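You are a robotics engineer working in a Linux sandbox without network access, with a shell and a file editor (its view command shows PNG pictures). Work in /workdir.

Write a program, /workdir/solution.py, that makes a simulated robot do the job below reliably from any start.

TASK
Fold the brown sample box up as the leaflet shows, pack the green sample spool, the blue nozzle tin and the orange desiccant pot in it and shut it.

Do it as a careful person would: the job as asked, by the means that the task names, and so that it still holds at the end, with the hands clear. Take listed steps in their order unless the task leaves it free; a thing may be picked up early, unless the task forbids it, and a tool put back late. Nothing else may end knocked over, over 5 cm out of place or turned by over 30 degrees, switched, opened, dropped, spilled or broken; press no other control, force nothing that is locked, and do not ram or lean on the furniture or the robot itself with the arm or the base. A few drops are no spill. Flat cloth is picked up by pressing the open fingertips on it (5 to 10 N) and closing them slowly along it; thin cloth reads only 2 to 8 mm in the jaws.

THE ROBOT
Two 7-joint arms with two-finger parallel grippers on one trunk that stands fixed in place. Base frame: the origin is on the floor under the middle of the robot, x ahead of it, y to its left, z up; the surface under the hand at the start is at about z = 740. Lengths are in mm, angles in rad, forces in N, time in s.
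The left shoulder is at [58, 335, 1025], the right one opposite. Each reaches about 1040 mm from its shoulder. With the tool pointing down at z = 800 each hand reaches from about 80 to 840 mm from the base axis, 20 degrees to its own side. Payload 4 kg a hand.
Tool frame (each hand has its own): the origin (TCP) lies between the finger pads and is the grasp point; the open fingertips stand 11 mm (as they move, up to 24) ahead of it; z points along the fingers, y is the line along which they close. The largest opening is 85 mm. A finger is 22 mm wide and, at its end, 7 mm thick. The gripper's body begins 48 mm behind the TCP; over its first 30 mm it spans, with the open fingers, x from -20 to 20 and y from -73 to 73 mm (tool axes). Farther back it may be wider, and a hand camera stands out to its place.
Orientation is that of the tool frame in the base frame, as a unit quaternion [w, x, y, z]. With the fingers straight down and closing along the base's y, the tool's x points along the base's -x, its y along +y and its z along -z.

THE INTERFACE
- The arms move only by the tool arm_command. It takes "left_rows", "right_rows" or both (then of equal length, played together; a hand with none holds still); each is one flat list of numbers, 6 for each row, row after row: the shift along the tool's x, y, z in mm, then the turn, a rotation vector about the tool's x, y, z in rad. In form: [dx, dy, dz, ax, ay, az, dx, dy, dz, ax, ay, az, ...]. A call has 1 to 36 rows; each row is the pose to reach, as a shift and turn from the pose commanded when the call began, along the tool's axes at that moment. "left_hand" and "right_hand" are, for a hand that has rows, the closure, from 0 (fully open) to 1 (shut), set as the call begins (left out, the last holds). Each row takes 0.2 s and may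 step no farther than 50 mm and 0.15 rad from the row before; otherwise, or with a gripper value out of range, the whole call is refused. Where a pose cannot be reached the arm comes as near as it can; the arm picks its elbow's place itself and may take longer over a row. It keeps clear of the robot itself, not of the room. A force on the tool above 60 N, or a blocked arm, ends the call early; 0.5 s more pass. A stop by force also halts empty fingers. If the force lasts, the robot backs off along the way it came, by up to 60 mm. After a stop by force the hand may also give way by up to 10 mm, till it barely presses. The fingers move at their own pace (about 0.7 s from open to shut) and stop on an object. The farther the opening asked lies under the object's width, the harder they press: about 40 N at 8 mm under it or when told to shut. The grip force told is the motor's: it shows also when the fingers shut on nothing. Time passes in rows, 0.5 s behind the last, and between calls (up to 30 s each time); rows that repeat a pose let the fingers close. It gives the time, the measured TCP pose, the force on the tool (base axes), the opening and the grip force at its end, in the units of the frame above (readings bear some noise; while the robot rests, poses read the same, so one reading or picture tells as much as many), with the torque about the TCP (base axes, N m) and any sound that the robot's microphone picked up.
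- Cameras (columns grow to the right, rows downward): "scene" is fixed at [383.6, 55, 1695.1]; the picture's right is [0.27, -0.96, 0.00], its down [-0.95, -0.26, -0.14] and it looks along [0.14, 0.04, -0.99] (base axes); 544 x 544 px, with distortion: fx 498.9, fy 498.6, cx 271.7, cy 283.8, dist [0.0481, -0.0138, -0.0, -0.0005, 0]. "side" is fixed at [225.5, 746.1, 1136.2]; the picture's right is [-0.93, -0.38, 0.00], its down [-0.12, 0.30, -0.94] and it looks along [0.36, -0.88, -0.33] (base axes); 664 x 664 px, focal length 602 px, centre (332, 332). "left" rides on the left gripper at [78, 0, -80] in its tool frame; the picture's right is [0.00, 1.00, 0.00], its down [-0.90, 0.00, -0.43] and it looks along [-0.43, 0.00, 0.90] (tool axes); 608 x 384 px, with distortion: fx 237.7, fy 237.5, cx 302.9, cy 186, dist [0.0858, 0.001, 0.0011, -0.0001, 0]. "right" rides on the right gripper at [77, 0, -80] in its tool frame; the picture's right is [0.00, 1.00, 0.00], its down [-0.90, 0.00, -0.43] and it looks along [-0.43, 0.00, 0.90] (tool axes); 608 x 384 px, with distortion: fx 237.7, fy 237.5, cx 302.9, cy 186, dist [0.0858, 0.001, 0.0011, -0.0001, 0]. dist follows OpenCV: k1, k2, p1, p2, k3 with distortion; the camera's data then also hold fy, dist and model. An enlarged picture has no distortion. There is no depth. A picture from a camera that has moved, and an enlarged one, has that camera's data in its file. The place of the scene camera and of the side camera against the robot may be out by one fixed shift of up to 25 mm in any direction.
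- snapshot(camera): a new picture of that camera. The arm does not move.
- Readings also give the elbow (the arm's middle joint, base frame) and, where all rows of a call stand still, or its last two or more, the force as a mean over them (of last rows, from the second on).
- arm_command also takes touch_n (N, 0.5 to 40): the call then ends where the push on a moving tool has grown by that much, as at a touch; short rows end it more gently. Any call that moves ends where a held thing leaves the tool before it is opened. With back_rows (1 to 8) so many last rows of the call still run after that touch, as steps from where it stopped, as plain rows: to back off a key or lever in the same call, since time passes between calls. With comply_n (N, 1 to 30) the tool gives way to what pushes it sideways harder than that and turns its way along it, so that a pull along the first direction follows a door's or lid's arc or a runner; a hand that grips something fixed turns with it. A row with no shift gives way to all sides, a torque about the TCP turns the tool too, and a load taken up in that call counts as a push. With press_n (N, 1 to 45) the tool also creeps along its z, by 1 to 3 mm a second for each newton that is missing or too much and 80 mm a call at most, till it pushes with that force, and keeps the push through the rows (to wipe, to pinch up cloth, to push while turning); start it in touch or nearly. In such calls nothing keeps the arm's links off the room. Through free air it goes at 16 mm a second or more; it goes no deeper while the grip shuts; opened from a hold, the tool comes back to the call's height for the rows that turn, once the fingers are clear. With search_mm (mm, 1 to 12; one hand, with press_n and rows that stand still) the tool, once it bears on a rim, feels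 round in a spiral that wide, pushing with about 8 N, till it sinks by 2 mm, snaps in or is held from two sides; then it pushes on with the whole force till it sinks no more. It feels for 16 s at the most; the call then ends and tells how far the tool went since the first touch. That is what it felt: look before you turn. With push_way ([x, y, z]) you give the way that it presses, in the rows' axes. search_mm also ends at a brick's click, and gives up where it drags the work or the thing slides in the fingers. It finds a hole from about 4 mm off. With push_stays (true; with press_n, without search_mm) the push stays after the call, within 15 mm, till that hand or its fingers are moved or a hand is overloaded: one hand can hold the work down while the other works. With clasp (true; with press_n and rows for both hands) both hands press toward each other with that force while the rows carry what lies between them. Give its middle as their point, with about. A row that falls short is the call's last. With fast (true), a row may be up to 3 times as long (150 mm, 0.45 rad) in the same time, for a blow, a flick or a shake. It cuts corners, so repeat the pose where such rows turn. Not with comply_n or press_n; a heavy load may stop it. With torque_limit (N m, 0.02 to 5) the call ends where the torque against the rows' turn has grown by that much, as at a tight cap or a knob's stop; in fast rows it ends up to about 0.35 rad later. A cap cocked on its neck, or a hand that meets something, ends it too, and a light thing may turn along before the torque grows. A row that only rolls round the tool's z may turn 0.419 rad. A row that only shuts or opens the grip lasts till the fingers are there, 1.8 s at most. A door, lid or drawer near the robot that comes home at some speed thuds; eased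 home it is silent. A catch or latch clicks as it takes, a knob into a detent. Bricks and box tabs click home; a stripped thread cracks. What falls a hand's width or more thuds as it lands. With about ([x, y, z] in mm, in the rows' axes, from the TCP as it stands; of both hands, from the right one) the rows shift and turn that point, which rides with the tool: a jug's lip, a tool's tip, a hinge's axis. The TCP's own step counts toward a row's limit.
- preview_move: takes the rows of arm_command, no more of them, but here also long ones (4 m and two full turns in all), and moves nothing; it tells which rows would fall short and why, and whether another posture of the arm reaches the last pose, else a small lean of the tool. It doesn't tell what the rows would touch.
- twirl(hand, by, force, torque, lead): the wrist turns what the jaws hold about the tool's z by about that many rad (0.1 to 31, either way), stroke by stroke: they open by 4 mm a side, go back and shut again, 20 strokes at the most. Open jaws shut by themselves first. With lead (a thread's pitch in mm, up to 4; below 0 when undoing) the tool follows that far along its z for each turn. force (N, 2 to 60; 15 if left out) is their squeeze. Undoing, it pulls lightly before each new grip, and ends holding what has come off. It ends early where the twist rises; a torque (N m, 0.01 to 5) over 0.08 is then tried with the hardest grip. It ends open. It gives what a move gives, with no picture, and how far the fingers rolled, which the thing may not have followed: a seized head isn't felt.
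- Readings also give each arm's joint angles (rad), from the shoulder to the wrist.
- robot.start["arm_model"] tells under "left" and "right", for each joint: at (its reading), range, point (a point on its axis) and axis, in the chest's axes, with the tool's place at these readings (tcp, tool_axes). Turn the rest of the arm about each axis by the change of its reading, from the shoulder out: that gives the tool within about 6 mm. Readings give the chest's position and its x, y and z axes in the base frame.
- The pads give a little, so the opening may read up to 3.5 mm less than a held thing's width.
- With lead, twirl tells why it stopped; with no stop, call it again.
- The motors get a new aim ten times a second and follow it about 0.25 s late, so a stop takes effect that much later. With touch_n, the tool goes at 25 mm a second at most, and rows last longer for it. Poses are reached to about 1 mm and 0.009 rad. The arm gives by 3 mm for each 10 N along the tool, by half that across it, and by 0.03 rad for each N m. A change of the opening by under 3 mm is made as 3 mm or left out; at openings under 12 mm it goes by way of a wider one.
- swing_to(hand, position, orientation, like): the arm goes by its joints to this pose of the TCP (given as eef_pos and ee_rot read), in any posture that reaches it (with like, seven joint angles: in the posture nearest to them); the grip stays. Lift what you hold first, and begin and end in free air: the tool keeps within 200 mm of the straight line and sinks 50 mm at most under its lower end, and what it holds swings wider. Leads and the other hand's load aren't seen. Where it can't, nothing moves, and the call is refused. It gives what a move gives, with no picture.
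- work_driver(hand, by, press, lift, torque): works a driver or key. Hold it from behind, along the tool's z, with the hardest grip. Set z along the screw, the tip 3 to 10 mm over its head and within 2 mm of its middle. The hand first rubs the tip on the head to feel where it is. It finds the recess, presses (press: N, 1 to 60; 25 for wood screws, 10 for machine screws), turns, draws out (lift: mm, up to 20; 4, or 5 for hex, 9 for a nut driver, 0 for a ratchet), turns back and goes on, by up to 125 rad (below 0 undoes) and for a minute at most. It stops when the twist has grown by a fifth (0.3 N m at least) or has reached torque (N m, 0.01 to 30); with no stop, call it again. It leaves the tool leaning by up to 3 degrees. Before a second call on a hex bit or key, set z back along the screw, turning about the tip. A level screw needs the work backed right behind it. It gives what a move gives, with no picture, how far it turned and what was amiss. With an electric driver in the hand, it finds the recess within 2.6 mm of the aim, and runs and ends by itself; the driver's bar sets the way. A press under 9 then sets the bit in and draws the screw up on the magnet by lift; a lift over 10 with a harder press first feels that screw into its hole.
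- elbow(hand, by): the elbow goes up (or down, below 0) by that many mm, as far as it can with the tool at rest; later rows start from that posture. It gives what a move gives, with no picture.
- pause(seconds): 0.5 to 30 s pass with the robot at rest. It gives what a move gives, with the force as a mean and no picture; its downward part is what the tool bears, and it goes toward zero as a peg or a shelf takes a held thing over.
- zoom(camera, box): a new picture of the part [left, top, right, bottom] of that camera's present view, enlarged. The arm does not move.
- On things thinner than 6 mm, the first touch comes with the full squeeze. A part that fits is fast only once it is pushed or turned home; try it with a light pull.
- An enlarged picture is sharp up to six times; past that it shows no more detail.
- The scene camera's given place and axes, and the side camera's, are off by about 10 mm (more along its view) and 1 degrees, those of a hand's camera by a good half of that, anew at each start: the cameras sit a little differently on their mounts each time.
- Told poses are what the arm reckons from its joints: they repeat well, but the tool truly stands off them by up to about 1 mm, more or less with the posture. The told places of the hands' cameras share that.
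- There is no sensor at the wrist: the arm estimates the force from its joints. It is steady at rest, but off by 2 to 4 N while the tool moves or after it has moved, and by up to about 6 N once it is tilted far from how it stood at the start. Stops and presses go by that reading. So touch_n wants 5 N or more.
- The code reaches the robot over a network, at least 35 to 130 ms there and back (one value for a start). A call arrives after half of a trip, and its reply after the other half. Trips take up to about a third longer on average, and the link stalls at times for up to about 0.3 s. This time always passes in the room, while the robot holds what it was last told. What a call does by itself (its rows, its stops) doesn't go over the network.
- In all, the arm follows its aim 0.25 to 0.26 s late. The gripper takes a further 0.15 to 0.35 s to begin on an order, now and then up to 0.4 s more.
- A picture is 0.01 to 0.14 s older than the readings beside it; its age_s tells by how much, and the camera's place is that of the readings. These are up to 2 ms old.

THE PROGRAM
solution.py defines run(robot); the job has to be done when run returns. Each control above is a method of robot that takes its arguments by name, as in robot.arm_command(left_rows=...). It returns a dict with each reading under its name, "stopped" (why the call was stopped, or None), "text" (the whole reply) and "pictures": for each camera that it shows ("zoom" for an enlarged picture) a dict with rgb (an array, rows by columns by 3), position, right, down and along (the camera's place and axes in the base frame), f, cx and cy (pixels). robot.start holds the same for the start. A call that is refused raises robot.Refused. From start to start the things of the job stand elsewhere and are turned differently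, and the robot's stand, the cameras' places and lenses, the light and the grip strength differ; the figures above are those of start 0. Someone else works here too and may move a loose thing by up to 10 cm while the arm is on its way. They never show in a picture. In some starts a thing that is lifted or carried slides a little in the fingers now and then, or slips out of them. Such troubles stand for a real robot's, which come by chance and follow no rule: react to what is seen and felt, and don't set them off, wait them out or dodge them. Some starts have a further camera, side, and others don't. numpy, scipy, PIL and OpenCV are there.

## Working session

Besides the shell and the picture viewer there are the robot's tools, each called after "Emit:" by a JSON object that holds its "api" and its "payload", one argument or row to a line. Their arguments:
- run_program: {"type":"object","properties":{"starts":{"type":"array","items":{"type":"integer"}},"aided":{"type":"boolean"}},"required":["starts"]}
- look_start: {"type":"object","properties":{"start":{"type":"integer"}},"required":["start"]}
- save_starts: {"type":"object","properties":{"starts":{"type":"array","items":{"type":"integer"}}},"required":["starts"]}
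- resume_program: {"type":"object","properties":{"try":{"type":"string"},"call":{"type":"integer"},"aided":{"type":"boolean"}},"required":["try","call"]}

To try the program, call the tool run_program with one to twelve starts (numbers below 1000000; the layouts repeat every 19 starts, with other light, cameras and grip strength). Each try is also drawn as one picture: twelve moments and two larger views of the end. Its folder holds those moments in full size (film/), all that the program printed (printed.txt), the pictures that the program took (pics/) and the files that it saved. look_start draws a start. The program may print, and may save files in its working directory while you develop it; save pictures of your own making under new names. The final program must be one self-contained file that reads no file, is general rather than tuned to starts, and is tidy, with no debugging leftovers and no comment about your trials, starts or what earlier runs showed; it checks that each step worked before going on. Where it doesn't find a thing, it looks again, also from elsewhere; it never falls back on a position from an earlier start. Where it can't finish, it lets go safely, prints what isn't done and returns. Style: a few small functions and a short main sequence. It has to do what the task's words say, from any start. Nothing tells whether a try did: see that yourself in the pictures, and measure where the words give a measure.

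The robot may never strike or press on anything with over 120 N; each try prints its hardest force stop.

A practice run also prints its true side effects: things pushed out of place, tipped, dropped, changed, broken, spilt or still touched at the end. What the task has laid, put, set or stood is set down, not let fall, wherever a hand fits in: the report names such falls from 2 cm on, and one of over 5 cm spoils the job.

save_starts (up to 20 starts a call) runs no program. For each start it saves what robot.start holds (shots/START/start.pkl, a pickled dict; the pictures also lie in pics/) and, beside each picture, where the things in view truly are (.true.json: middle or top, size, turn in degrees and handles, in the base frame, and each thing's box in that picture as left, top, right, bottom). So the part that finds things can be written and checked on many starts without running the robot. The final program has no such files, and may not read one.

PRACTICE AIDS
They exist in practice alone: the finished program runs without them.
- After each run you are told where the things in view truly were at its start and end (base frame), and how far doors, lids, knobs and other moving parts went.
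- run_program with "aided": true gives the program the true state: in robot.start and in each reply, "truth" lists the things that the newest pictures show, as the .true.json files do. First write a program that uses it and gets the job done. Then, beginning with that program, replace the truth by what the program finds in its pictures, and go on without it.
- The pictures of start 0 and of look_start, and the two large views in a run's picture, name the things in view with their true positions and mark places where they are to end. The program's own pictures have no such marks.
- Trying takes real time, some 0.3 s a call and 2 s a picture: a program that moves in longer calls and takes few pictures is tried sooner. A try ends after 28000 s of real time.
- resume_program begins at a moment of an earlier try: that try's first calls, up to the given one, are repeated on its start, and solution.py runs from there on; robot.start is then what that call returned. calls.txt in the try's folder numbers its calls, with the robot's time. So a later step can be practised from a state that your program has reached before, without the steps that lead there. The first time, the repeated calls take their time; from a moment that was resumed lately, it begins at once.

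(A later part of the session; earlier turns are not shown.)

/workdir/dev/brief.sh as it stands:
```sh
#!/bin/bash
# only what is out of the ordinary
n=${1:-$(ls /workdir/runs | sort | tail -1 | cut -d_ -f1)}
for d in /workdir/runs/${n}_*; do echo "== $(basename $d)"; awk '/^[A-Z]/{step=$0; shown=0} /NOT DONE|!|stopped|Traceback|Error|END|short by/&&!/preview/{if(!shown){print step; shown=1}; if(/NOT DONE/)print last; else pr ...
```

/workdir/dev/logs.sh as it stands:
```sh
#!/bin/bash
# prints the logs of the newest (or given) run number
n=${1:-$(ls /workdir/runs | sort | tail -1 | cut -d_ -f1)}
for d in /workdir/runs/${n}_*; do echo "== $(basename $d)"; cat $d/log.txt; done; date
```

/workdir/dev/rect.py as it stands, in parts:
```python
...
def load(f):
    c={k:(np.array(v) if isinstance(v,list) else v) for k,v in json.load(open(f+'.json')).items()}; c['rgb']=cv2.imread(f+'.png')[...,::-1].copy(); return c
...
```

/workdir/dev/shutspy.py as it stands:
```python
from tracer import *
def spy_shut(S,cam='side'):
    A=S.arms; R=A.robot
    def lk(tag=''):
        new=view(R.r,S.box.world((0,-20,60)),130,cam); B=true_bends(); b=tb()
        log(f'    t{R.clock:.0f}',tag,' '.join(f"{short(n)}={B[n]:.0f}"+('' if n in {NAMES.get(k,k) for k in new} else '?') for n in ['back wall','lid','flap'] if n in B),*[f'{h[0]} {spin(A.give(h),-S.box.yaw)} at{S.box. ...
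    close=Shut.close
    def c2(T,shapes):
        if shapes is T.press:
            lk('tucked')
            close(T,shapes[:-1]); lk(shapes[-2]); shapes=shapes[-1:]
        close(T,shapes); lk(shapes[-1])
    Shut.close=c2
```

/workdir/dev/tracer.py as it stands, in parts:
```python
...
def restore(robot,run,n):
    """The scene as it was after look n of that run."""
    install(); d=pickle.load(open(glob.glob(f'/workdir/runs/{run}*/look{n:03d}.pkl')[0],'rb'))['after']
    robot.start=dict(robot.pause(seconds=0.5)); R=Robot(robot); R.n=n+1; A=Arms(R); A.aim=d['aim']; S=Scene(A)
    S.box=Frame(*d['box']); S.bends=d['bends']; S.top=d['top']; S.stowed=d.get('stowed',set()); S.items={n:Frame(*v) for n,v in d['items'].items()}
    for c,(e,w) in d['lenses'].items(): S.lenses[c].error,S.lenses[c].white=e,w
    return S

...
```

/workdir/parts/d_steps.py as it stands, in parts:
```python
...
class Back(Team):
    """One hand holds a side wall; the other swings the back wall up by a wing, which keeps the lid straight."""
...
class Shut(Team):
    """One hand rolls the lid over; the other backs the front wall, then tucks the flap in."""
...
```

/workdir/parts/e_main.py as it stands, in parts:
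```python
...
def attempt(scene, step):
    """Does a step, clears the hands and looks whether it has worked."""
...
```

Emit:
{"api": "run_program", "payload": {
  "starts": [40,41,42,43,46,50],
  "aided": true
}}

```text
start 40: the program ran to its end; ended at 679 s after 356 calls; force stops 0; side effects: none; picture: runs/103_start40/film.png
truly, at the start (base frame, mm): brown sample box middle [543.0, 23.0, 741.0], turned -74.0 degrees; green sample spool middle [767.0, 289.0, 752.0], turned 30.0 degrees; brown sample box inside top [545.0, 23.0, 743.0], turned -74.0 degrees; blue nozzle tin middle [521.0, -162.0, 750.0], turned -169.0 degrees; orange desiccant pot middle [755.0, -107.0, 754.0], turned -13.0 degrees; brown sample box right front ear middle [485.0, -109.0, 741.0], turned to -0.0 degrees (shut 90.0, open 0.0); brown sample box left side middle [513.0, 131.0, 741.0], turned to 0.0 degrees (shut 90.0, open 0.0); brown sample box right side middle [573.0, -85.0, 741.0], turned to 0.0 degrees (shut 90.0, open 0.0); brown sample box left back ear middle [599.0, 154.0, 741.0], turned to 0.0 degrees (shut 90.0, open 0.0); brown sample box left front ear middle [425.0, 106.0, 741.0], turned to -0.0 degrees (shut 90.0, open 0.0); brown sample box front wall middle [457.0, -1.0, 741.0], turned to -0.0 degrees (shut 90.0, open 0.0); brown sample box right back ear middle [659.0, -61.0, 741.0], turned to 0.0 degrees (shut 90.0, open 0.0); brown sample box wall top middle [434.0, -8.0, 741.0], turned to -0.0 degrees (shut 90.0, open 0.0); brown sample box inner wall middle [411.0, -14.0, 741.0], turned to -0.0 degrees (shut 90.0, open 0.0); brown sample box left lid wing middle [686.0, 169.0, 741.0], turned to 0.0 degrees (shut 90.0, open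 0.0); brown sample box back wall middle [630.0, 47.0, 741.0], turned to -0.0 degrees (shut 90.0, open 0.0)
truly, at the end (base frame, mm): brown sample box middle [493.0, -45.0, 741.0], turned 1.0 degrees; green sample spool middle [449.0, -38.0, 755.0], turned 76.0 degrees; brown sample box inside top [493.0, -43.0, 743.0], turned 1.0 degrees; blue nozzle tin middle [501.0, -35.0, 753.0], turned -89.0 degrees; orange desiccant pot middle [549.0, -35.0, 757.0], turned 153.0 degrees; brown sample box left front ear middle [429.0, -112.0, 762.0], turned to 89.5 degrees (shut 90.0, open 0.0); brown sample box wall top middle [494.0, -111.0, 782.0], turned to 91.8 degrees (shut 90.0, open 0.0); brown sample box front wall middle [495.0, -114.0, 762.0], turned to 89.3 degrees (shut 90.0, open 0.0); brown sample box inner wall middle [494.0, -107.0, 762.0], turned to 87.2 degrees (shut 90.0, open 0.0); brown sample box lid flap middle [494.0, -103.0, 764.0], turned to 85.5 degrees (shut 90.0, open 0.0); brown sample box left side middle [401.0, -47.0, 762.0], turned to 90.1 degrees (shut 90.0, open 0.0); brown sample box right front ear middle [560.0, -109.0, 762.0], turned to 89.5 degrees (shut 90.0, open 0.0); brown sample box left lid wing middle [406.0, -42.0, 766.0], turned to 90.3 degrees (shut 90.0, open 0.0); yellow cloth middle [663.0, 579.0, 758.0], its own corners [[591.0, 649.0, 743.0], [661.0, 572.0, 743.0], [788.0, 534.0, 743.0], [594.0, 566.0, 743.0]], 25% lying open; brown sample box lid middle [493.0, -38.0, 781.0], turned to 93.9 degrees (shut 90.0, open 0.0); brown sample box left back ear middle [423.0, 19.0, 762.0], turned to 89.3 degrees (shut 90.0, open 0.0)
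truly, parts that move: brown sample box right front ear turns from 90 (shut) to 0 (open) degrees: -0 at the start, -54.9 to 142.6 on the way, 89.5 at the end; brown sample box left side turns from 90 (shut) to 0 (open) degrees: 0 at the start, 0 to 153.2 on the way, 90.1 at the end; brown sample box right side turns from 90 (shut) to 0 (open) degrees: 0 at the start, 0 to 153.4 on the way, 90.3 at the end; brown sample box left back ear turns from 90 (shut) to 0 (open) degrees: 0 at the start, -54.5 to 152.4 on the way, 89.3 at the end; brown sample box left front ear turns from 90 (shut) to 0 (open) degrees: -0 at the start, -54.5 to 152.1 on the way, 89.5 at the end; brown sample box front wall turns from 90 (shut) to 0 (open) degrees: -0 at the start, -0.2 to 90.8 on the way, 89.3 at the end; brown sample box right back ear turns from 90 (shut) to 0 (open) degrees: 0 at the start, -54.9 to 146.2 on the way, 89.3 at the end; brown sample box wall top turns from 90 (shut) to 0 (open) degrees: -0 at the start, -0 to 98.5 on the way, 91.8 at the end

start 41: the program ran to its end; ended at 648 s after 330 calls; force stops 0; side effects: none; picture: runs/103_start41/film.png
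truly, at the start (base frame, mm): brown sample box middle [520.0, 38.0, 741.0], turned -109.0 degrees; green sample spool middle [582.0, 217.0, 752.0], turned 147.0 degrees; brown sample box inside top [521.0, 38.0, 743.0], turned -109.0 degrees; blue nozzle tin middle [568.0, -202.0, 750.0], turned -158.0 degrees; orange desiccant pot middle [705.0, -194.0, 754.0], turned 147.0 degrees; brown sample box left front ear middle [469.0, 174.0, 741.0], turned to -0.0 degrees (shut 90.0, open 0.0); brown sample box left side middle [556.0, 145.0, 741.0], turned to 0.0 degrees (shut 90.0, open 0.0); brown sample box front wall middle [435.0, 67.0, 741.0], turned to -0.0 degrees (shut 90.0, open 0.0); brown sample box wall top middle [412.0, 75.0, 741.0], turned to -0.0 degrees (shut 90.0, open 0.0); brown sample box inner wall middle [390.0, 83.0, 741.0], turned to -0.0 degrees (shut 90.0, open 0.0); brown sample box left back ear middle [640.0, 116.0, 741.0], turned to 0.0 degrees (shut 90.0, open 0.0); brown sample box right back ear middle [568.0, -96.0, 741.0], turned to 0.0 degrees (shut 90.0, open 0.0); brown sample box right side middle [484.0, -68.0, 741.0], turned to 0.0 degrees (shut 90.0, open 0.0); brown sample box right lid wing middle [654.0, -115.0, 741.0], turned to 0.0 degrees (shut 90.0, open 0.0); brown sample box right front ear middle [397.0, -38.0, 741.0], turned to -0.0 degrees (shut 90.0, open 0.0); brown sample box back wall middle [605.0, 9.0, 741.0], turned to -0.0 degrees (shut 90.0, open 0.0)
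truly, at the end (base frame, mm): brown sample box middle [488.0, -42.0, 741.0], turned 1.0 degrees; green sample spool middle [444.0, -31.0, 755.0], turned -109.0 degrees; brown sample box inside top [488.0, -40.0, 743.0], turned 1.0 degrees; blue nozzle tin middle [500.0, -31.0, 753.0], turned -90.0 degrees; orange desiccant pot middle [548.0, -35.0, 757.0], turned -109.0 degrees; brown sample box left front ear middle [424.0, -109.0, 762.0], turned to 89.5 degrees (shut 90.0, open 0.0); brown sample box wall top middle [489.0, -108.0, 782.0], turned to 91.7 degrees (shut 90.0, open 0.0); brown sample box front wall middle [489.0, -111.0, 762.0], turned to 89.3 degrees (shut 90.0, open 0.0); brown sample box inner wall middle [489.0, -104.0, 762.0], turned to 87.3 degrees (shut 90.0, open 0.0); brown sample box lid flap middle [489.0, -99.0, 762.0], turned to 84.7 degrees (shut 90.0, open 0.0); yellow cloth middle [663.0, 529.0, 758.0], its own corners [[591.0, 599.0, 743.0], [661.0, 522.0, 743.0], [788.0, 484.0, 743.0], [594.0, 516.0, 743.0]], 25% lying open; brown sample box right front ear middle [555.0, -107.0, 762.0], turned to 89.5 degrees (shut 90.0, open 0.0); brown sample box left side middle [397.0, -43.0, 762.0], turned to 90.3 degrees (shut 90.0, open 0.0); brown sample box left lid wing middle [401.0, -38.0, 765.0], turned to 89.9 degrees (shut 90.0, open 0.0); brown sample box lid middle [488.0, -35.0, 781.0], turned to 94.7 degrees (shut 90.0, open 0.0); brown sample box left back ear middle [419.0, 23.0, 762.0], turned to 89.3 degrees (shut 90.0, open 0.0)
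truly, parts that move: brown sample box left front ear turns from 90 (shut) to 0 (open) degrees: -0 at the start, -53.7 to 143.7 on the way, 89.5 at the end; brown sample box left side turns from 90 (shut) to 0 (open) degrees: 0 at the start, 0 to 153 on the way, 90.3 at the end; brown sample box front wall turns from 90 (shut) to 0 (open) degrees: -0 at the start, -0.2 to 90.8 on the way, 89.3 at the end; brown sample box wall top turns from 90 (shut) to 0 (open) degrees: -0 at the start, -0.1 to 98.4 on the way, 91.7 at the end; brown sample box inner wall turns from 90 (shut) to 0 (open) degrees: -0 at the start, -0.1 to 108.1 on the way, 87.3 at the end; brown sample box left back ear turns from 90 (shut) to 0 (open) degrees: 0 at the start, -53.6 to 145.3 on the way, 89.3 at the end; brown sample box right back ear turns from 90 (shut) to 0 (open) degrees: 0 at the start, -57.8 to 154.1 on the way, 89.2 at the end; brown sample box right side turns from 90 (shut) to 0 (open) degrees: 0 at the start, 0 to 154.2 on the way, 89.8 at the end

start 42: the program ran to its end; ended at 661 s after 334 calls; force stops 0; side effects: none; picture: runs/103_start42/film.png
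truly, at the start (base frame, mm): brown sample box middle [580.0, -11.0, 741.0], turned -98.0 degrees; green sample spool middle [624.0, 188.0, 752.0], turned 19.0 degrees; brown sample box inside top [581.0, -12.0, 743.0], turned -98.0 degrees; blue nozzle tin middle [556.0, -253.0, 750.0], turned -55.0 degrees; orange desiccant pot middle [781.0, -208.0, 754.0], turned -114.0 degrees; brown sample box right front ear middle [473.0, -109.0, 741.0], turned to -0.0 degrees (shut 90.0, open 0.0); brown sample box left front ear middle [506.0, 113.0, 741.0], turned to -0.0 degrees (shut 90.0, open 0.0); brown sample box right side middle [563.0, -122.0, 741.0], turned to 0.0 degrees (shut 90.0, open 0.0); brown sample box inner wall middle [444.0, 9.0, 741.0], turned to -0.0 degrees (shut 90.0, open 0.0); brown sample box wall top middle [467.0, 5.0, 741.0], turned to -0.0 degrees (shut 90.0, open 0.0); brown sample box front wall middle [491.0, 2.0, 741.0], turned to -0.0 degrees (shut 90.0, open 0.0); brown sample box right back ear middle [651.0, -135.0, 741.0], turned to 0.0 degrees (shut 90.0, open 0.0); brown sample box left side middle [596.0, 100.0, 741.0], turned to 0.0 degrees (shut 90.0, open 0.0); brown sample box left back ear middle [684.0, 86.0, 741.0], turned to 0.0 degrees (shut 90.0, open 0.0); brown sample box right lid wing middle [740.0, -138.0, 741.0], turned to 0.0 degrees (shut 90.0, open 0.0); brown sample box back wall middle [669.0, -24.0, 741.0], turned to -0.0 degrees (shut 90.0, open 0.0)
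truly, at the end (base frame, mm): brown sample box middle [532.0, -42.0, 741.0], turned 1.0 degrees; green sample spool middle [487.0, -32.0, 755.0], turned 109.0 degrees; brown sample box inside top [532.0, -40.0, 743.0], turned 1.0 degrees; blue nozzle tin middle [543.0, -32.0, 753.0], turned 90.0 degrees; orange desiccant pot middle [590.0, -34.0, 757.0], turned 51.0 degrees; brown sample box left front ear middle [468.0, -109.0, 762.0], turned to 89.5 degrees (shut 90.0, open 0.0); brown sample box wall top middle [534.0, -108.0, 783.0], turned to 89.3 degrees (shut 90.0, open 0.0); brown sample box front wall middle [534.0, -112.0, 762.0], turned to 89.3 degrees (shut 90.0, open 0.0); brown sample box inner wall middle [534.0, -104.0, 762.0], turned to 89.7 degrees (shut 90.0, open 0.0); brown sample box lid flap middle [533.0, -100.0, 763.0], turned to 84.9 degrees (shut 90.0, open 0.0); brown sample box left side middle [441.0, -44.0, 762.0], turned to 89.9 degrees (shut 90.0, open 0.0); brown sample box left lid wing middle [445.0, -39.0, 765.0], turned to 89.9 degrees (shut 90.0, open 0.0); yellow cloth middle [713.0, 479.0, 758.0], its own corners [[641.0, 550.0, 743.0], [711.0, 472.0, 743.0], [838.0, 435.0, 743.0], [644.0, 466.0, 743.0]], 25% lying open; brown sample box right front ear middle [600.0, -107.0, 762.0], turned to 89.5 degrees (shut 90.0, open 0.0); brown sample box lid middle [532.0, -35.0, 781.0], turned to 94.5 degrees (shut 90.0, open 0.0); brown sample box left back ear middle [463.0, 22.0, 762.0], turned to 89.3 degrees (shut 90.0, open 0.0)
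truly, parts that move: brown sample box right front ear turns from 90 (shut) to 0 (open) degrees: -0 at the start, -58.2 to 154.2 on the way, 89.5 at the end; brown sample box left front ear turns from 90 (shut) to 0 (open) degrees: -0 at the start, -55.5 to 144.2 on the way, 89.5 at the end; brown sample box right side turns from 90 (shut) to 0 (open) degrees: 0 at the start, 0 to 154.3 on the way, 89.9 at the end; brown sample box inner wall turns from 90 (shut) to 0 (open) degrees: -0 at the start, -1.1 to 108.6 on the way, 89.7 at the end; brown sample box wall top turns from 90 (shut) to 0 (open) degrees: -0 at the start, -0.5 to 98.1 on the way, 89.3 at the end; brown sample box front wall turns from 90 (shut) to 0 (open) degrees: -0 at the start, -0.1 to 90.7 on the way, 89.3 at the end; brown sample box right back ear turns from 90 (shut) to 0 (open) degrees: 0 at the start, -58.1 to 155.6 on the way, 89.3 at the end; brown sample box left side turns from 90 (shut) to 0 (open) degrees: 0 at the start, 0 to 153.6 on the way, 89.9 at the end

start 43: the program ran to its end; ended at 719 s after 425 calls; force stops 0; side effects: none; picture: runs/103_start43/film.png
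truly, at the start (base frame, mm): brown sample box middle [512.0, -54.0, 741.0], turned -69.0 degrees; green sample spool middle [559.0, 197.0, 752.0], turned 22.0 degrees; brown sample box inside top [513.0, -54.0, 743.0], turned -69.0 degrees; blue nozzle tin middle [422.0, -259.0, 750.0], turned -37.0 degrees; orange desiccant pot middle [642.0, -250.0, 754.0], turned -116.0 degrees; brown sample box right front ear middle [465.0, -191.0, 741.0], turned to -0.0 degrees (shut 90.0, open 0.0); brown sample box right side middle [551.0, -159.0, 741.0], turned to 0.0 degrees (shut 90.0, open 0.0); brown sample box right back ear middle [634.0, -127.0, 741.0], turned to 0.0 degrees (shut 90.0, open 0.0); brown sample box left side middle [472.0, 51.0, 741.0], turned to 0.0 degrees (shut 90.0, open 0.0); brown sample box front wall middle [427.0, -86.0, 741.0], turned to -0.0 degrees (shut 90.0, open 0.0); brown sample box wall top middle [405.0, -94.0, 741.0], turned to -0.0 degrees (shut 90.0, open 0.0); brown sample box left back ear middle [555.0, 82.0, 741.0], turned to 0.0 degrees (shut 90.0, open 0.0); brown sample box left front ear middle [387.0, 18.0, 741.0], turned to -0.0 degrees (shut 90.0, open 0.0); brown sample box inner wall middle [383.0, -102.0, 741.0], turned to -0.0 degrees (shut 90.0, open 0.0); brown sample box right lid wing middle [713.0, -88.0, 741.0], turned to 0.0 degrees (shut 90.0, open 0.0); brown sample box back wall middle [596.0, -23.0, 741.0], turned to -0.0 degrees (shut 90.0, open 0.0)
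truly, at the end (base frame, mm): brown sample box middle [492.0, -38.0, 741.0], turned 1.0 degrees; green sample spool middle [447.0, -30.0, 755.0], turned 98.0 degrees; brown sample box inside top [492.0, -37.0, 743.0], turned 1.0 degrees; blue nozzle tin middle [502.0, -28.0, 753.0], turned 90.0 degrees; orange desiccant pot middle [550.0, -29.0, 757.0], turned -41.0 degrees; yellow cloth middle [613.0, 479.0, 758.0], its own corners [[541.0, 549.0, 743.0], [611.0, 472.0, 743.0], [738.0, 434.0, 743.0], [544.0, 466.0, 743.0]], 25% lying open; brown sample box left front ear middle [427.0, -105.0, 762.0], turned to 89.5 degrees (shut 90.0, open 0.0); brown sample box wall top middle [493.0, -104.0, 782.0], turned to 92.7 degrees (shut 90.0, open 0.0); brown sample box front wall middle [493.0, -108.0, 762.0], turned to 89.3 degrees (shut 90.0, open 0.0); brown sample box inner wall middle [493.0, -101.0, 762.0], turned to 86.3 degrees (shut 90.0, open 0.0); brown sample box lid flap middle [493.0, -96.0, 764.0], turned to 85.3 degrees (shut 90.0, open 0.0); brown sample box right front ear middle [559.0, -103.0, 762.0], turned to 89.5 degrees (shut 90.0, open 0.0); brown sample box left side middle [400.0, -40.0, 762.0], turned to 90.1 degrees (shut 90.0, open 0.0); brown sample box left lid wing middle [405.0, -35.0, 766.0], turned to 90.6 degrees (shut 90.0, open 0.0); brown sample box lid middle [492.0, -31.0, 781.0], turned to 94.1 degrees (shut 90.0, open 0.0); brown sample box left back ear middle [423.0, 27.0, 762.0], turned to 89.3 degrees (shut 90.0, open 0.0)
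truly, parts that move: brown sample box right front ear turns from 90 (shut) to 0 (open) degrees: -0 at the start, -55.7 to 144.2 on the way, 89.5 at the end; brown sample box right side turns from 90 (shut) to 0 (open) degrees: 0 at the start, 0 to 153.6 on the way, 90.3 at the end; brown sample box right back ear turns from 90 (shut) to 0 (open) degrees: 0 at the start, -55.7 to 144.7 on the way, 89.3 at the end; brown sample box left side turns from 90 (shut) to 0 (open) degrees: 0 at the start, 0 to 155.4 on the way, 90.1 at the end; brown sample box front wall turns from 90 (shut) to 0 (open) degrees: -0 at the start, -0.2 to 90.7 on the way, 89.3 at the end; brown sample box wall top turns from 90 (shut) to 0 (open) degrees: -0 at the start, -0 to 97.1 on the way, 92.7 at the end; brown sample box left back ear turns from 90 (shut) to 0 (open) degrees: 0 at the start, -61.6 to 153.6 on the way, 89.3 at the end; brown sample box left front ear turns from 90 (shut) to 0 (open) degrees: -0 at the start, -61.7 to 149.2 on the way, 89.5 at the end

start 46: the program ran to its end; ended at 758 s after 405 calls; force stops 0; side effects: none; picture: runs/103_start46/film.png
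truly, at the start (base frame, mm): brown sample box middle [595.0, 10.0, 742.0], turned 0.0 degrees; green sample spool middle [362.0, 5.0, 752.0], turned 90.0 degrees; brown sample box inside top [595.0, 11.0, 743.0], turned 0.0 degrees; blue nozzle tin middle [411.0, -289.0, 750.0], turned -151.0 degrees; orange desiccant pot middle [367.0, -93.0, 754.0], turned 96.0 degrees; brown sample box left lid wing middle [493.0, 187.0, 743.0], turned to 0.0 degrees (shut 90.0, open 0.0); brown sample box left back ear middle [483.0, 99.0, 742.0], turned to 0.0 degrees (shut 90.0, open 0.0); brown sample box lid middle [595.0, 184.0, 743.0], turned to 0.2 degrees (shut 90.0, open 0.0); brown sample box back wall middle [595.0, 99.0, 742.0], turned to 0.5 degrees (shut 90.0, open 0.0); brown sample box lid flap middle [595.0, 264.0, 744.0], turned to -0.0 degrees (shut 90.0, open 0.0); brown sample box left side middle [483.0, 10.0, 742.0], turned to -0.0 degrees (shut 90.0, open 0.0); brown sample box inner wall middle [595.0, -127.0, 742.0], turned to 0.0 degrees (shut 90.0, open 0.0); brown sample box right lid wing middle [698.0, 186.0, 743.0], turned to 0.0 degrees (shut 90.0, open 0.0); brown sample box right back ear middle [707.0, 99.0, 742.0], turned to 0.0 degrees (shut 90.0, open 0.0); brown sample box wall top middle [595.0, -104.0, 742.0], turned to 0.0 degrees (shut 90.0, open 0.0); brown sample box front wall middle [595.0, -80.0, 742.0], turned to 0.0 degrees (shut 90.0, open 0.0)
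truly, at the end (base frame, mm): brown sample box middle [440.0, -85.0, 741.0], turned -11.0 degrees; green sample spool middle [396.0, -65.0, 755.0], turned 79.0 degrees; brown sample box inside top [440.0, -83.0, 743.0], turned -11.0 degrees; blue nozzle tin middle [452.0, -80.0, 753.0], turned -101.0 degrees; orange desiccant pot middle [496.0, -85.0, 757.0], turned 86.0 degrees; yellow cloth middle [563.0, 429.0, 758.0], its own corners [[491.0, 499.0, 743.0], [561.0, 422.0, 743.0], [688.0, 384.0, 743.0], [494.0, 416.0, 743.0]], 25% lying open; brown sample box wall top middle [427.0, -150.0, 783.0], turned to 84.6 degrees (shut 90.0, open 0.0); brown sample box front wall middle [426.0, -153.0, 762.0], turned to 89.3 degrees (shut 90.0, open 0.0); brown sample box left front ear middle [362.0, -137.0, 762.0], turned to 89.5 degrees (shut 90.0, open 0.0); brown sample box inner wall middle [428.0, -146.0, 763.0], turned to 94.3 degrees (shut 90.0, open 0.0); brown sample box lid flap middle [429.0, -142.0, 765.0], turned to 85.7 degrees (shut 90.0, open 0.0); brown sample box right front ear middle [491.0, -162.0, 762.0], turned to 89.5 degrees (shut 90.0, open 0.0); brown sample box lid middle [441.0, -78.0, 782.0], turned to 93.7 degrees (shut 90.0, open 0.0); brown sample box left side middle [350.0, -67.0, 762.0], turned to 89.1 degrees (shut 90.0, open 0.0); brown sample box left lid wing middle [356.0, -63.0, 766.0], turned to 90.5 degrees (shut 90.0, open 0.0); brown sample box right side middle [529.0, -103.0, 762.0], turned to 90.5 degrees (shut 90.0, open 0.0)
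truly, parts that move: brown sample box left lid wing turns from 90 (shut) to 0 (open) degrees: 0 at the start, 0 to 160.3 on the way, 90.5 at the end; brown sample box left back ear turns from 90 (shut) to 0 (open) degrees: 0 at the start, -56.8 to 169.4 on the way, 89.3 at the end; brown sample box lid turns from 90 (shut) to 0 (open) degrees: 0.2 at the start, 0 to 93.7 on the way, 93.7 at the end; brown sample box back wall turns from 90 (shut) to 0 (open) degrees: 0.5 at the start, -0.3 to 91 on the way, 86.9 at the end; brown sample box lid flap turns from 90 (shut) to 0 (open) degrees: -0 at the start, -0 to 106.2 on the way, 85.7 at the end; brown sample box left side turns from 90 (shut) to 0 (open) degrees: -0 at the start, -0 to 153.9 on the way, 89.1 at the end; brown sample box inner wall turns from 90 (shut) to 0 (open) degrees: 0 at the start, 0 to 116.6 on the way, 94.3 at the end; brown sample box right lid wing turns from 90 (shut) to 0 (open) degrees: 0 at the start, 0 to 162.9 on the way, 95.3 at the end

start 50: the program ran to its end; ended at 628 s after 325 calls; force stops 0; side effects: none; picture: runs/103_start50/film.png
truly, at the start (base frame, mm): brown sample box middle [520.0, 80.0, 741.0], turned -94.0 degrees; green sample spool middle [473.0, 338.0, 752.0], turned -23.0 degrees; brown sample box inside top [521.0, 79.0, 743.0], turned -94.0 degrees; blue nozzle tin middle [523.0, -150.0, 750.0], turned -20.0 degrees; orange desiccant pot middle [644.0, -144.0, 754.0], turned -12.0 degrees; brown sample box left front ear middle [437.0, 198.0, 741.0], turned to -0.0 degrees (shut 90.0, open 0.0); brown sample box left side middle [528.0, 191.0, 741.0], turned to 0.0 degrees (shut 90.0, open 0.0); brown sample box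 right front ear middle [420.0, -25.0, 741.0], turned to -0.0 degrees (shut 90.0, open 0.0); brown sample box right side middle [511.0, -32.0, 741.0], turned to 0.0 degrees (shut 90.0, open 0.0); brown sample box left back ear middle [617.0, 185.0, 741.0], turned to 0.0 degrees (shut 90.0, open 0.0); brown sample box front wall middle [430.0, 86.0, 741.0], turned to -0.0 degrees (shut 90.0, open 0.0); brown sample box wall top middle [406.0, 88.0, 741.0], turned to -0.0 degrees (shut 90.0, open 0.0); brown sample box inner wall middle [383.0, 90.0, 741.0], turned to -0.0 degrees (shut 90.0, open 0.0); brown sample box right back ear middle [600.0, -39.0, 741.0], turned to 0.0 degrees (shut 90.0, open 0.0); brown sample box back wall middle [609.0, 73.0, 741.0], turned to -0.0 degrees (shut 90.0, open 0.0); brown sample box left lid wing middle [704.0, 169.0, 741.0], turned to 0.0 degrees (shut 90.0, open 0.0)
truly, at the end (base frame, mm): brown sample box middle [488.0, -43.0, 741.0], turned 1.0 degrees; green sample spool middle [445.0, -33.0, 755.0], turned 66.0 degrees; brown sample box inside top [488.0, -41.0, 743.0], turned 1.0 degrees; blue nozzle tin middle [499.0, -33.0, 753.0], turned 90.0 degrees; orange desiccant pot middle [549.0, -33.0, 757.0], turned 93.0 degrees; brown sample box left front ear middle [423.0, -110.0, 762.0], turned to 89.5 degrees (shut 90.0, open 0.0); brown sample box wall top middle [489.0, -109.0, 782.0], turned to 91.6 degrees (shut 90.0, open 0.0); brown sample box front wall middle [489.0, -112.0, 762.0], turned to 89.3 degrees (shut 90.0, open 0.0); brown sample box inner wall middle [489.0, -105.0, 762.0], turned to 87.4 degrees (shut 90.0, open 0.0); brown sample box lid flap middle [489.0, -101.0, 765.0], turned to 85.7 degrees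 (shut 90.0, open 0.0); brown sample box right front ear middle [555.0, -108.0, 762.0], turned to 89.5 degrees (shut 90.0, open 0.0); brown sample box left side middle [397.0, -44.0, 762.0], turned to 90.3 degrees (shut 90.0, open 0.0); brown sample box left lid wing middle [401.0, -40.0, 766.0], turned to 89.5 degrees (shut 90.0, open 0.0); yellow cloth middle [663.0, 579.0, 758.0], its own corners [[591.0, 649.0, 743.0], [661.0, 572.0, 743.0], [788.0, 534.0, 743.0], [594.0, 566.0, 743.0]], 25% lying open; brown sample box lid middle [488.0, -36.0, 782.0], turned to 93.7 degrees (shut 90.0, open 0.0); brown sample box left back ear middle [419.0, 22.0, 762.0], turned to 89.3 degrees (shut 90.0, open 0.0)
truly, parts that move: brown sample box left front ear turns from 90 (shut) to 0 (open) degrees: -0 at the start, -49.7 to 142.6 on the way, 89.5 at the end; brown sample box left side turns from 90 (shut) to 0 (open) degrees: 0 at the start, 0 to 151.9 on the way, 90.3 at the end; brown sample box right front ear turns from 90 (shut) to 0 (open) degrees: -0 at the start, -47.9 to 150.9 on the way, 89.5 at the end; brown sample box right side turns from 90 (shut) to 0 (open) degrees: 0 at the start, 0 to 151.4 on the way, 90.1 at the end; brown sample box left back ear turns from 90 (shut) to 0 (open) degrees: 0 at the start, -49.7 to 145.2 on the way, 89.3 at the end; brown sample box front wall turns from 90 (shut) to 0 (open) degrees: -0 at the start, -0.1 to 90.8 on the way, 89.3 at the end; brown sample box wall top turns from 90 (shut) to 0 (open) degrees: -0 at the start, -0.3 to 98.2 on the way, 91.6 at the end; brown sample box inner wall turns from 90 (shut) to 0 (open) degrees: -0 at the start, -0.7 to 108.6 on the way, 87.4 at the end
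```

```bash
cd /workdir; dev/brief.sh
```

```text
== 103_start40
Lock  left 21 (-35, -90, -10) room 36
   t326 #147 stopped in row 3 (left hand): the held thing left the tool; the comman
   t327 #148 stopped in row 1 (left hand): the held thing left the tool; the comman
   ! #162 swing right [-0.1  0.1  0.1  2.1 -0.   0.9 -0.8] t353
Wing  left 12 (0, 0, (0, 0)) room 30
   ! #281 swing left [-0.1  0.1  0.1  2.1 -0.   0.9 -0.2] t536
Shut  left 43 (0, 0, (0, -10)) room 12
   END top=92 iw=87 LLW=90 bw=41 lid=86@51 RLW=99 flap=90@43
Seat  right 3 
   END top=92 iw=87 LLW=90 bw=41 lid=94@41 RLW=99 flap=86@24
  ! The box is folded, packed and shut.
== 103_start41
Lock  right 22 (35, 90, 10) room 36
   t316 #147 stopped in row 3 (right hand): the held thing left the tool; the comma
Shut  left 43 (0, 0, (0, -10)) room 12
   END top=92 iw=87 RLW=98 bw=45 LLW=90 lid=85@53 flap=90@47
Seat  right 3 
   END top=92 iw=87 RLW=98 bw=45 LLW=90 lid=95@41 flap=85@22
  ! The box is folded, packed and shut.
== 103_start42
Lock  right 22 (35, 90, 10) room 20
   t322 #150 stopped in row 4 (right hand): the held thing left the tool; the comma
Shut  left 44 (0, 0, (0, -10)) room 12
   END iw=90 top=89 RLW=98 bw=44 LLW=90 lid=88@49 flap=89@38
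Seat  right 3 
   END iw=90 top=89 RLW=97 bw=86 LLW=90 lid=94@41 flap=85@23
  ! The box is folded, packed and shut.
== 103_start43
Lock  left 25 (-35, -90, -10) room 49
   t319 #156 stopped in row 3 (left hand): the held thing left the tool; the comman
Pack green sample spool left 5 56
  ! Pack: the green sample spool has been moved
  look t374 #209 box [508.2 -56.  -68.5] err [ 0.7 -1.1  0.5] 
Wing  right 15 (0, 0, (0, 22)) room 30
  look t495 #316 box [490.3 -39.9   0.1] err [ 0.3 -1.9  0.1] LW=10~16
Shut  left 43 (0, 0, (0, -10)) room 12
   END top=93 iw=86 RLW=96 bw=41 LLW=91 lid=88@49 flap=90@39
Seat  right 3 
   END top=93 iw=86 RLW=96 bw=41 LLW=91 lid=94@41 flap=85@24
  ! The box is folded, packed and shut.
== 103_start46
Lock  right 23 (35, 90, 0) room 31
   t393 #176 stopped in row 3 (right hand): the held thing left the tool; the comma
Shut  left 43 (0, 0, (0, 10)) room 12
  look t722 #382 box [441.1 -88.2 -10.4] err [ 1.6 -8.1  0.6] lid=41~38 bw=41~46 F=62~59
   END LLW=90 lid=41@97 bw=41 flap=62@168 iw=94 RLW=96 top=85
Shut  left 43 (0, 0, (0, 10)) room 12
   END LLW=90 lid=92@43 bw=49 flap=87@28 iw=94 RLW=95 top=85
Seat  right 2 
   END LLW=90 lid=94@42 bw=49 flap=86@25 iw=94 RLW=95 top=85
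  ! The box is folded, packed and shut.
== 103_start50
Wing  right 13 (0, 0, (0, 12)) room 31
   t451 #232  right hand out of reach, approached as far as the arm can: row 2 (row 2: the arm would meet the other arm; short by 12.0
Shut  left 43 (0, 0, (0, -10)) room 12
   END top=92 iw=87 bw=44 LLW=90 lid=82@56 RLW=97 flap=90@54
Seat  right 3 
   END top=92 iw=87 bw=44 LLW=90 lid=94@42 RLW=97 flap=86@25
  ! The box is folded, packed and shut.
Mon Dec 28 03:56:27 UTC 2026
```

```bash
cd /workdir; tail -22 runs/103_start46/log.txt | cut -c1-220; grep -A4 -B3 "short by" runs/103_start50/log.txt | cut -c1-250; grep -n -B1 -A1 "^38[0-2]\|^37[0-9]\|^36[0-9]" runs/103_start46/calls.txt | cut -c1-150 | head -40
```

```text
  look t516 #276 box [444.4 -66.8 -11.3] err [ 1.5 -0.5  0.7] 
Wing  left 13 (0, 0, (0, 0)) room 31
  look t562 #298 box [444.9 -66.7 -11.6] err [ 1.  -0.5  0.4] LW=94~94
Wing  right 11 (0, 0, (0, -12)) room 29
  look t605 #320 box [444.2 -66.3 -11.4] err [ 1.2 -0.1  0.6] RW=0~94
Flap  left 15 (-40, 0, (0, 0)) room 34
  look t651 #342 box [443.4 -67.6 -11.4] err [ 1.5 -0.3  0.6] F=61~59 RW=96
   preview 2 (22, 'left', array([ 394.,  118.,   18., -101.,    8.,   41.]), array([ 528., -113.,   24.,   79.,   -4.,  -20.])) left hand would fall short: row 10, 11, 12, 13, 14, 15, 16, 17, 18, 19, 20, 21, 22, 23, 24, 
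   preview 1 (22, 'left', array([ 394.,  118.,   18., -101.,    8.,   41.]), array([ 528., -113.,   24.,   79.,   -4.,  -20.])) left hand would fall short: row 5, 6, 7, 8, 9, 10, 11, 12, 13, 14, 15, 16, 17, 18, 19, 20, 2
Back  left 32 (85.5, 0) room 22
  look t692 #365 box [445.5 -68.8 -10.9] err [ 1.7 -0.5  1.1] bw=-0~40 pool off [ 5.4 -2.3]
Shut  left 43 (0, 0, (0, 10)) room 12
  look t722 #382 box [441.1 -88.2 -10.4] err [ 1.6 -8.1  0.6] lid=41~38 bw=41~46 F=62~59
  NOT DONE
   END LLW=90 lid=41@97 bw=41 flap=62@168 iw=94 RLW=96 top=85
Shut  left 43 (0, 0, (0, 10)) room 12
  look t747 #398 box [441.5 -84.7 -10.5] err [1.4 0.6 0.5] lid=92~92 bw=49~87 F=87~89
   END LLW=90 lid=92@43 bw=49 flap=87@28 iw=94 RLW=95 top=85
Seat  right 2 
  look t757 #405 box [442.4 -85.4 -10.4] err [2.4 0.  0.6] 
   END LLW=90 lid=94@42 bw=49 flap=86@25 iw=94 RLW=95 top=85
  ! The box is folded, packed and shut.
  look t242 #111 box [516.7  79.3 -94.3] err [ 0.9 -2.3 -0.3] RFE=88~86 RBE=-22~86
Front  left 15 (0, 0, (0, 0)) room 43
  look t290 #134 box [521.5  79.1 -94.3] err [ 0.8  2.5 -0.3] fw=51~49 top=24~24 iw=6~7 RBE=90
   preview 2 (36, 'left', array([372., 126.,  46.,  86.,  -9.,  11.]), array([564.,  40.,   4., -49.,   7.,  -8.])) left hand would fall short: row 26 (row 26: joint 7 at its end (1 is at the shoulder); short by 2.0 mm and 0.209 rad; another posture 
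   preview 1 (36, 'left', array([372., 126.,  46.,  86.,  -9.,  11.]), array([564.,  40.,   4., -49.,   7.,  -8.])) left hand would fall short: row 22 (row 22: joint 7 at its end (1 is at the shoulder); short by 2.0 mm and 0.209 rad; another posture 
Lock  right 20 (35, 90, 10) room 36
   t324 #153  heard: click, click
  look t336 #160 box [521.8  79.4 -94. ] err [ 1.6 -1.1  0. ] LFE=90 LS=90 fw=89~90 top=95~84 iw=85~96
Pack blue nozzle tin right 3 39
--
Slide  left 3 
  look t414 #216 box [488.6 -40.8   0.1] err [-0.4 -0.8  0.1] 
Wing  right 13 (0, 0, (0, 12)) room 31
   t451 #232  right hand out of reach, approached as far as the arm can: row 2 (row 2: the arm would meet the other arm; short by 12.0
  look t458 #237 box [489.1 -40.8   0.1] err [-0.9 -0.8  0.1] LW=90~94
Wing  left 12 (0, 0, (0, 0)) room 31
  look t502 #258 box [490.  -40.1   0.9] err [-1.  -1.  -0.1] RW=97~94
Flap  left 12 (0, 0, (0, 0)) room 26
359-359 683.4 s arm_command
360:360 684.9 s arm_command
361:361 687.1 s arm_command
362:362 689.2 s arm_command
363:363 692.3 s arm_command
364:364 692.4 s snapshot
365:365 692.7 s zoom
366:366 693.0 s preview_move
367:367 698.3 s arm_command
368:368 699.3 s arm_command
369:369 700.6 s arm_command
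370:370 700.6 s snapshot
371:371 701.8 s arm_command
372:372 704.2 s arm_command
373:373 708.6 s arm_command
374:374 710.7 s arm_command
375:375 712.7 s arm_command
376:376 713.6 s arm_command
377:377 714.6 s arm_command
378:378 717.1 s arm_command
379:379 719.3 s arm_command
380:380 722.0 s arm_command
381:381 722.0 s snapshot
382:382 722.3 s zoom
383-383 722.6 s preview_move
```

```bash
cd /workdir; cat > solution.py <<'P'
import sys; sys.path.insert(0,'/workdir/dev')
from shutspy import *
def run(robot):
    S=restore(robot,'103_start46',365); S.bends.update(Back.bends); spy_shut(S,'scene' if 'side' not in robot.start.get('pictures',{}) and 0 else 'side')
    c=Shut.close
    def c3(T,shapes):
        if shapes is T.roll:
            for a,b in ((0,3),(3,6),(6,8),(8,10)): c(T,shapes[a:b])
            shapes=shapes[10:]
        c(T,shapes)
    Shut.close=c3
    load.attempt(S,Shut(S))
P
ls runs/103_start46/pics | head -5
```

```text
000_left.json
000_left.png
000_right.json
000_right.png
000_scene.json
```

```bash
cd /workdir; ls runs/103_start46/pics | grep side; ls runs/103_start46/pics | grep -q 000_side || sed -i "s/spy_shut(S,.*/spy_shut(S,'scene')/" solution.py; cat solution.py | head -5
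```

```text
000_side.json
000_side.png
import sys; sys.path.insert(0,'/workdir/dev')
from shutspy import *
def run(robot):
    S=restore(robot,'103_start46',365); S.bends.update(Back.bends); spy_shut(S,'scene' if 'side' not in robot.start.get('pictures',{}) and 0 else 'side')
    c=Shut.close
```

Emit:
{"api": "resume_program", "payload": {
  "try": "103_start46",
  "call": 365,
  "aided": true
}}

```text
start 46: the program ran to its end; ended at 728 s after 33 calls; force stops 0; side effects: none; picture: runs/104_start46/film.png
truly, at the start (base frame, mm): brown sample box middle [595.0, 10.0, 742.0], turned 0.0 degrees; green sample spool middle [362.0, 5.0, 752.0], turned 90.0 degrees; brown sample box inside top [595.0, 11.0, 743.0], turned 0.0 degrees; blue nozzle tin middle [411.0, -289.0, 750.0], turned -151.0 degrees; orange desiccant pot middle [367.0, -93.0, 754.0], turned 96.0 degrees; brown sample box left lid wing middle [493.0, 187.0, 743.0], turned to 0.0 degrees (shut 90.0, open 0.0); brown sample box left back ear middle [483.0, 99.0, 742.0], turned to 0.0 degrees (shut 90.0, open 0.0); brown sample box lid middle [595.0, 184.0, 743.0], turned to 0.2 degrees (shut 90.0, open 0.0); brown sample box back wall middle [595.0, 99.0, 742.0], turned to 0.5 degrees (shut 90.0, open 0.0); brown sample box lid flap middle [595.0, 264.0, 744.0], turned to -0.0 degrees (shut 90.0, open 0.0); brown sample box left side middle [483.0, 10.0, 742.0], turned to -0.0 degrees (shut 90.0, open 0.0); brown sample box inner wall middle [595.0, -127.0, 742.0], turned to 0.0 degrees (shut 90.0, open 0.0); brown sample box right lid wing middle [698.0, 186.0, 743.0], turned to 0.0 degrees (shut 90.0, open 0.0); brown sample box right back ear middle [707.0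, 99.0, 742.0], turned to 0.0 degrees (shut 90.0, open 0.0); brown sample box wall top middle [595.0, -104.0, 742.0], turned to 0.0 degrees (shut 90.0, open 0.0); brown sample box front wall middle [595.0, -80.0, 742.0], turned to 0.0 degrees (shut 90.0, open 0.0)
truly, at the end (base frame, mm): brown sample box middle [443.0, -69.0, 741.0], turned -11.0 degrees; green sample spool middle [399.0, -50.0, 755.0], turned 79.0 degrees; brown sample box inside top [443.0, -68.0, 743.0], turned -11.0 degrees; blue nozzle tin middle [455.0, -65.0, 753.0], turned -101.0 degrees; orange desiccant pot middle [499.0, -70.0, 757.0], turned 86.0 degrees; yellow cloth middle [563.0, 429.0, 758.0], its own corners [[491.0, 499.0, 743.0], [561.0, 422.0, 743.0], [688.0, 384.0, 743.0], [494.0, 416.0, 743.0]], 25% lying open; brown sample box wall top middle [430.0, -134.0, 783.0], turned to 84.8 degrees (shut 90.0, open 0.0); brown sample box lid flap middle [432.0, -125.0, 782.0], turned to 89.9 degrees (shut 90.0, open 0.0); brown sample box front wall middle [430.0, -137.0, 762.0], turned to 89.3 degrees (shut 90.0, open 0.0); brown sample box left front ear middle [365.0, -121.0, 762.0], turned to 89.5 degrees (shut 90.0, open 0.0); brown sample box inner wall middle [431.0, -130.0, 763.0], turned to 94.1 degrees (shut 90.0, open 0.0); brown sample box right front ear middle [495.0, -147.0, 762.0], turned to 89.5 degrees (shut 90.0, open 0.0); brown sample box lid middle [445.0, -61.0, 791.0], turned to 86.5 degrees (shut 90.0, open 0.0); brown sample box left lid wing middle [359.0, -49.0, 776.0], turned to 90.5 degrees (shut 90.0, open 0.0); brown sample box left side middle [353.0, -52.0, 762.0], turned to 88.8 degrees (shut 90.0, open 0.0); brown sample box right lid wing middle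 [528.0, -82.0, 776.0], turned to 95.8 degrees (shut 90.0, open 0.0)
truly, parts that move: brown sample box left lid wing turns from 90 (shut) to 0 (open) degrees: 0 at the start, 0 to 160.3 on the way, 90.5 at the end; brown sample box left back ear turns from 90 (shut) to 0 (open) degrees: 0 at the start, -56.8 to 169.4 on the way, 89.2 at the end; brown sample box lid turns from 90 (shut) to 0 (open) degrees: 0.2 at the start, 0 to 86.8 on the way, 86.5 at the end; brown sample box back wall turns from 90 (shut) to 0 (open) degrees: 0.5 at the start, -0.3 to 91.1 on the way, 86.2 at the end; brown sample box lid flap turns from 90 (shut) to 0 (open) degrees: -0 at the start, -0 to 106.2 on the way, 89.9 at the end; brown sample box left side turns from 90 (shut) to 0 (open) degrees: -0 at the start, -0 to 153.9 on the way, 88.8 at the end; brown sample box inner wall turns from 90 (shut) to 0 (open) degrees: 0 at the start, 0 to 116.6 on the way, 94.1 at the end; brown sample box right lid wing turns from 90 (shut) to 0 (open) degrees: 0 at the start, 0 to 162.9 on the way, 95.8 at the end
```

```bash
cd /workdir; dev/logs.sh
```

```text
== 104_start46
Shut  left 43 (0, 0, (0, 10)) room 12
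    t707 (40, 0, 104, 45, 0) bw=41? lid=0 F=61 l [ 0.6  0.3 -1.2] at[189.2  85.8] r [ 0.3 -0.7 -0.4] at[-80.5  25.1] [-1.6  0.5]
    t709 (72, 8, 36, 35, 0) bw=74 lid=4 F=61 l [ 0.4  0.8 -1.2] at[99.3 69.6] r [ 0.2 -1.1 -0.3] at[-80.9  25.2] [-1.5 -0.4]
    t710 (90, 12, 36, 20, 2) bw=91 lid=10 F=61 l [ 0.8  1.3 -0.4] at[73.2 75.1] r [ 0.7 -2.6 -0.5] at[-81.1  25. ] [-1.6  0.5]
    t711 (90, 40, 36, 10, 4) bw=91 lid=38 F=61? l [ 0.6  2.2 -0.7] at[58.  68.7] r [ 0.5 -2.4 -0.5] at[-80.1  25.1] [-1.5 -0.4]
    t712 (89, 66, 36, 8, 4) bw=91 lid=63 F=61 l [1.  0.1 1.1] at[47.8 58.2] r [ 0.6 -1.5 -0.5] at[-80.2  25. ] [-1.5 -0.4]
    t714 tucked bw=90 lid=64 F=100 l [0.9 0.1 0.6] at[47.8 57.7] r [ 0.2 -1.8 -0.5] at[-67.9  46.4] [-1.5 -0.4]
    t716 (88, 86, 36, 0, 13) bw=87 lid=86 F=96 l [2.6 1.2 6.1] at[47.6 47.9] r [ 0.2 -3.4 -1.6] at[-68.4  45.4] [-1.5 -0.4]
    t717 (88, 82, 36, 0, 7) bw=86 lid=87 F=93 l [0.7 1.2 0.7] at[47.4 48.5] r [-0.1 -3.1 -1.2] at[-68.2  45.8] [-1.5 -0.4]
    t719 (90, 52, 36, 8, 4) bw=86 lid=86 F=90 l [ 0.3 -0.1 -1.3] at[50.8 63. ] r [ 0.6 -0.7 -0.2] at[-94.8  37.3] [-2.4 -0.6]
  look t728 #388 box [444.5 -69.1 -10.4] err [1.5 0.2 0.6] F=90~89 top=85 fw=89 LFE=90 iw=94 LW=90 RFE=90 lid=86~92 LS=89 RS=91 RBE=89 LBE=89 bw=86~87 RW=96
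   END flap=90@42 top=85 iw=94 LLW=90 lid=86@51 bw=86 RLW=96
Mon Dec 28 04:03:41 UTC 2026
```

```bash
cd /workdir; cat > solution.py <<'P'
import sys; sys.path.insert(0,'/workdir/dev')
from shutspy import *
def run(robot):
    S=restore(robot,'103_start46',365); S.bends.update(Back.bends); spy_shut(S)
    load.attempt(S,Shut(S))
P
ls runs/103_start46 runs/103_start46/film; awk '$1>=371 && $1<=379' runs/103_start46/joints.txt | cut -d' ' -f1,2,10-16;
```

```text
runs/103_start46:
calls.txt
film
film.png
joints.txt
log.txt
look040.pkl
look055.pkl
look077.pkl
look098.pkl
look118.pkl
look137.pkl
look166.pkl
look193.pkl
look206.pkl
look219.pkl
look232.pkl
look276.pkl
look298.pkl
look320.pkl
look342.pkl
look365.pkl
look382.pkl
look398.pkl
look405.pkl
pics
printed.txt
solution.py

runs/103_start46/film:
00_0s.png
01_66s.png
02_114s.png
03_202s.png
04_279s.png
05_429s.png
06_469s.png
07_551s.png
08_605s.png
09_701s.png
10_747s.png
11_758s.png
371 left 350.9 400.3 947.5 0.0 0.771 0.637 -0.001
371 right 430.6 -168.2 787.4 0.077 -0.624 0.758 0.176
372 left 495.1 200.3 940.9 0.306 0.711 0.585 -0.242
372 right 430.8 -168.2 787.5 0.077 -0.624 0.757 0.176
373 left 451.5 -17.8 821.0 0.111 0.766 0.633 0.001
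373 right 432.8 -157.9 787.4 0.077 -0.624 0.758 0.175
374 left 451.7 -18.3 821.2 0.112 0.767 0.632 0.001
374 right 437.6 -135.5 810.0 -0.057 -0.633 0.769 0.067
375 left 451.2 -21.6 815.1 0.07 0.768 0.634 0.055
375 right 436.7 -136.8 809.1 -0.06 -0.633 0.769 0.067
376 left 450.8 -23.4 814.2 0.071 0.768 0.634 0.055
376 right 431.3 -164.3 800.1 -0.057 -0.634 0.769 0.068
377 left 452.1 -15.0 827.3 0.112 0.766 0.633 0.002
377 right 431.7 -162.6 800.2 -0.057 -0.634 0.769 0.067
378 left 494.6 200.1 940.9 0.311 0.708 0.586 -0.241
378 right 431.8 -163.0 800.3 -0.057 -0.634 0.769 0.067
379 left 350.6 400.0 948.0 0.002 0.819 0.573 0.0
379 right 431.9 -162.7 800.3 -0.058 -0.634 0.769 0.067
```

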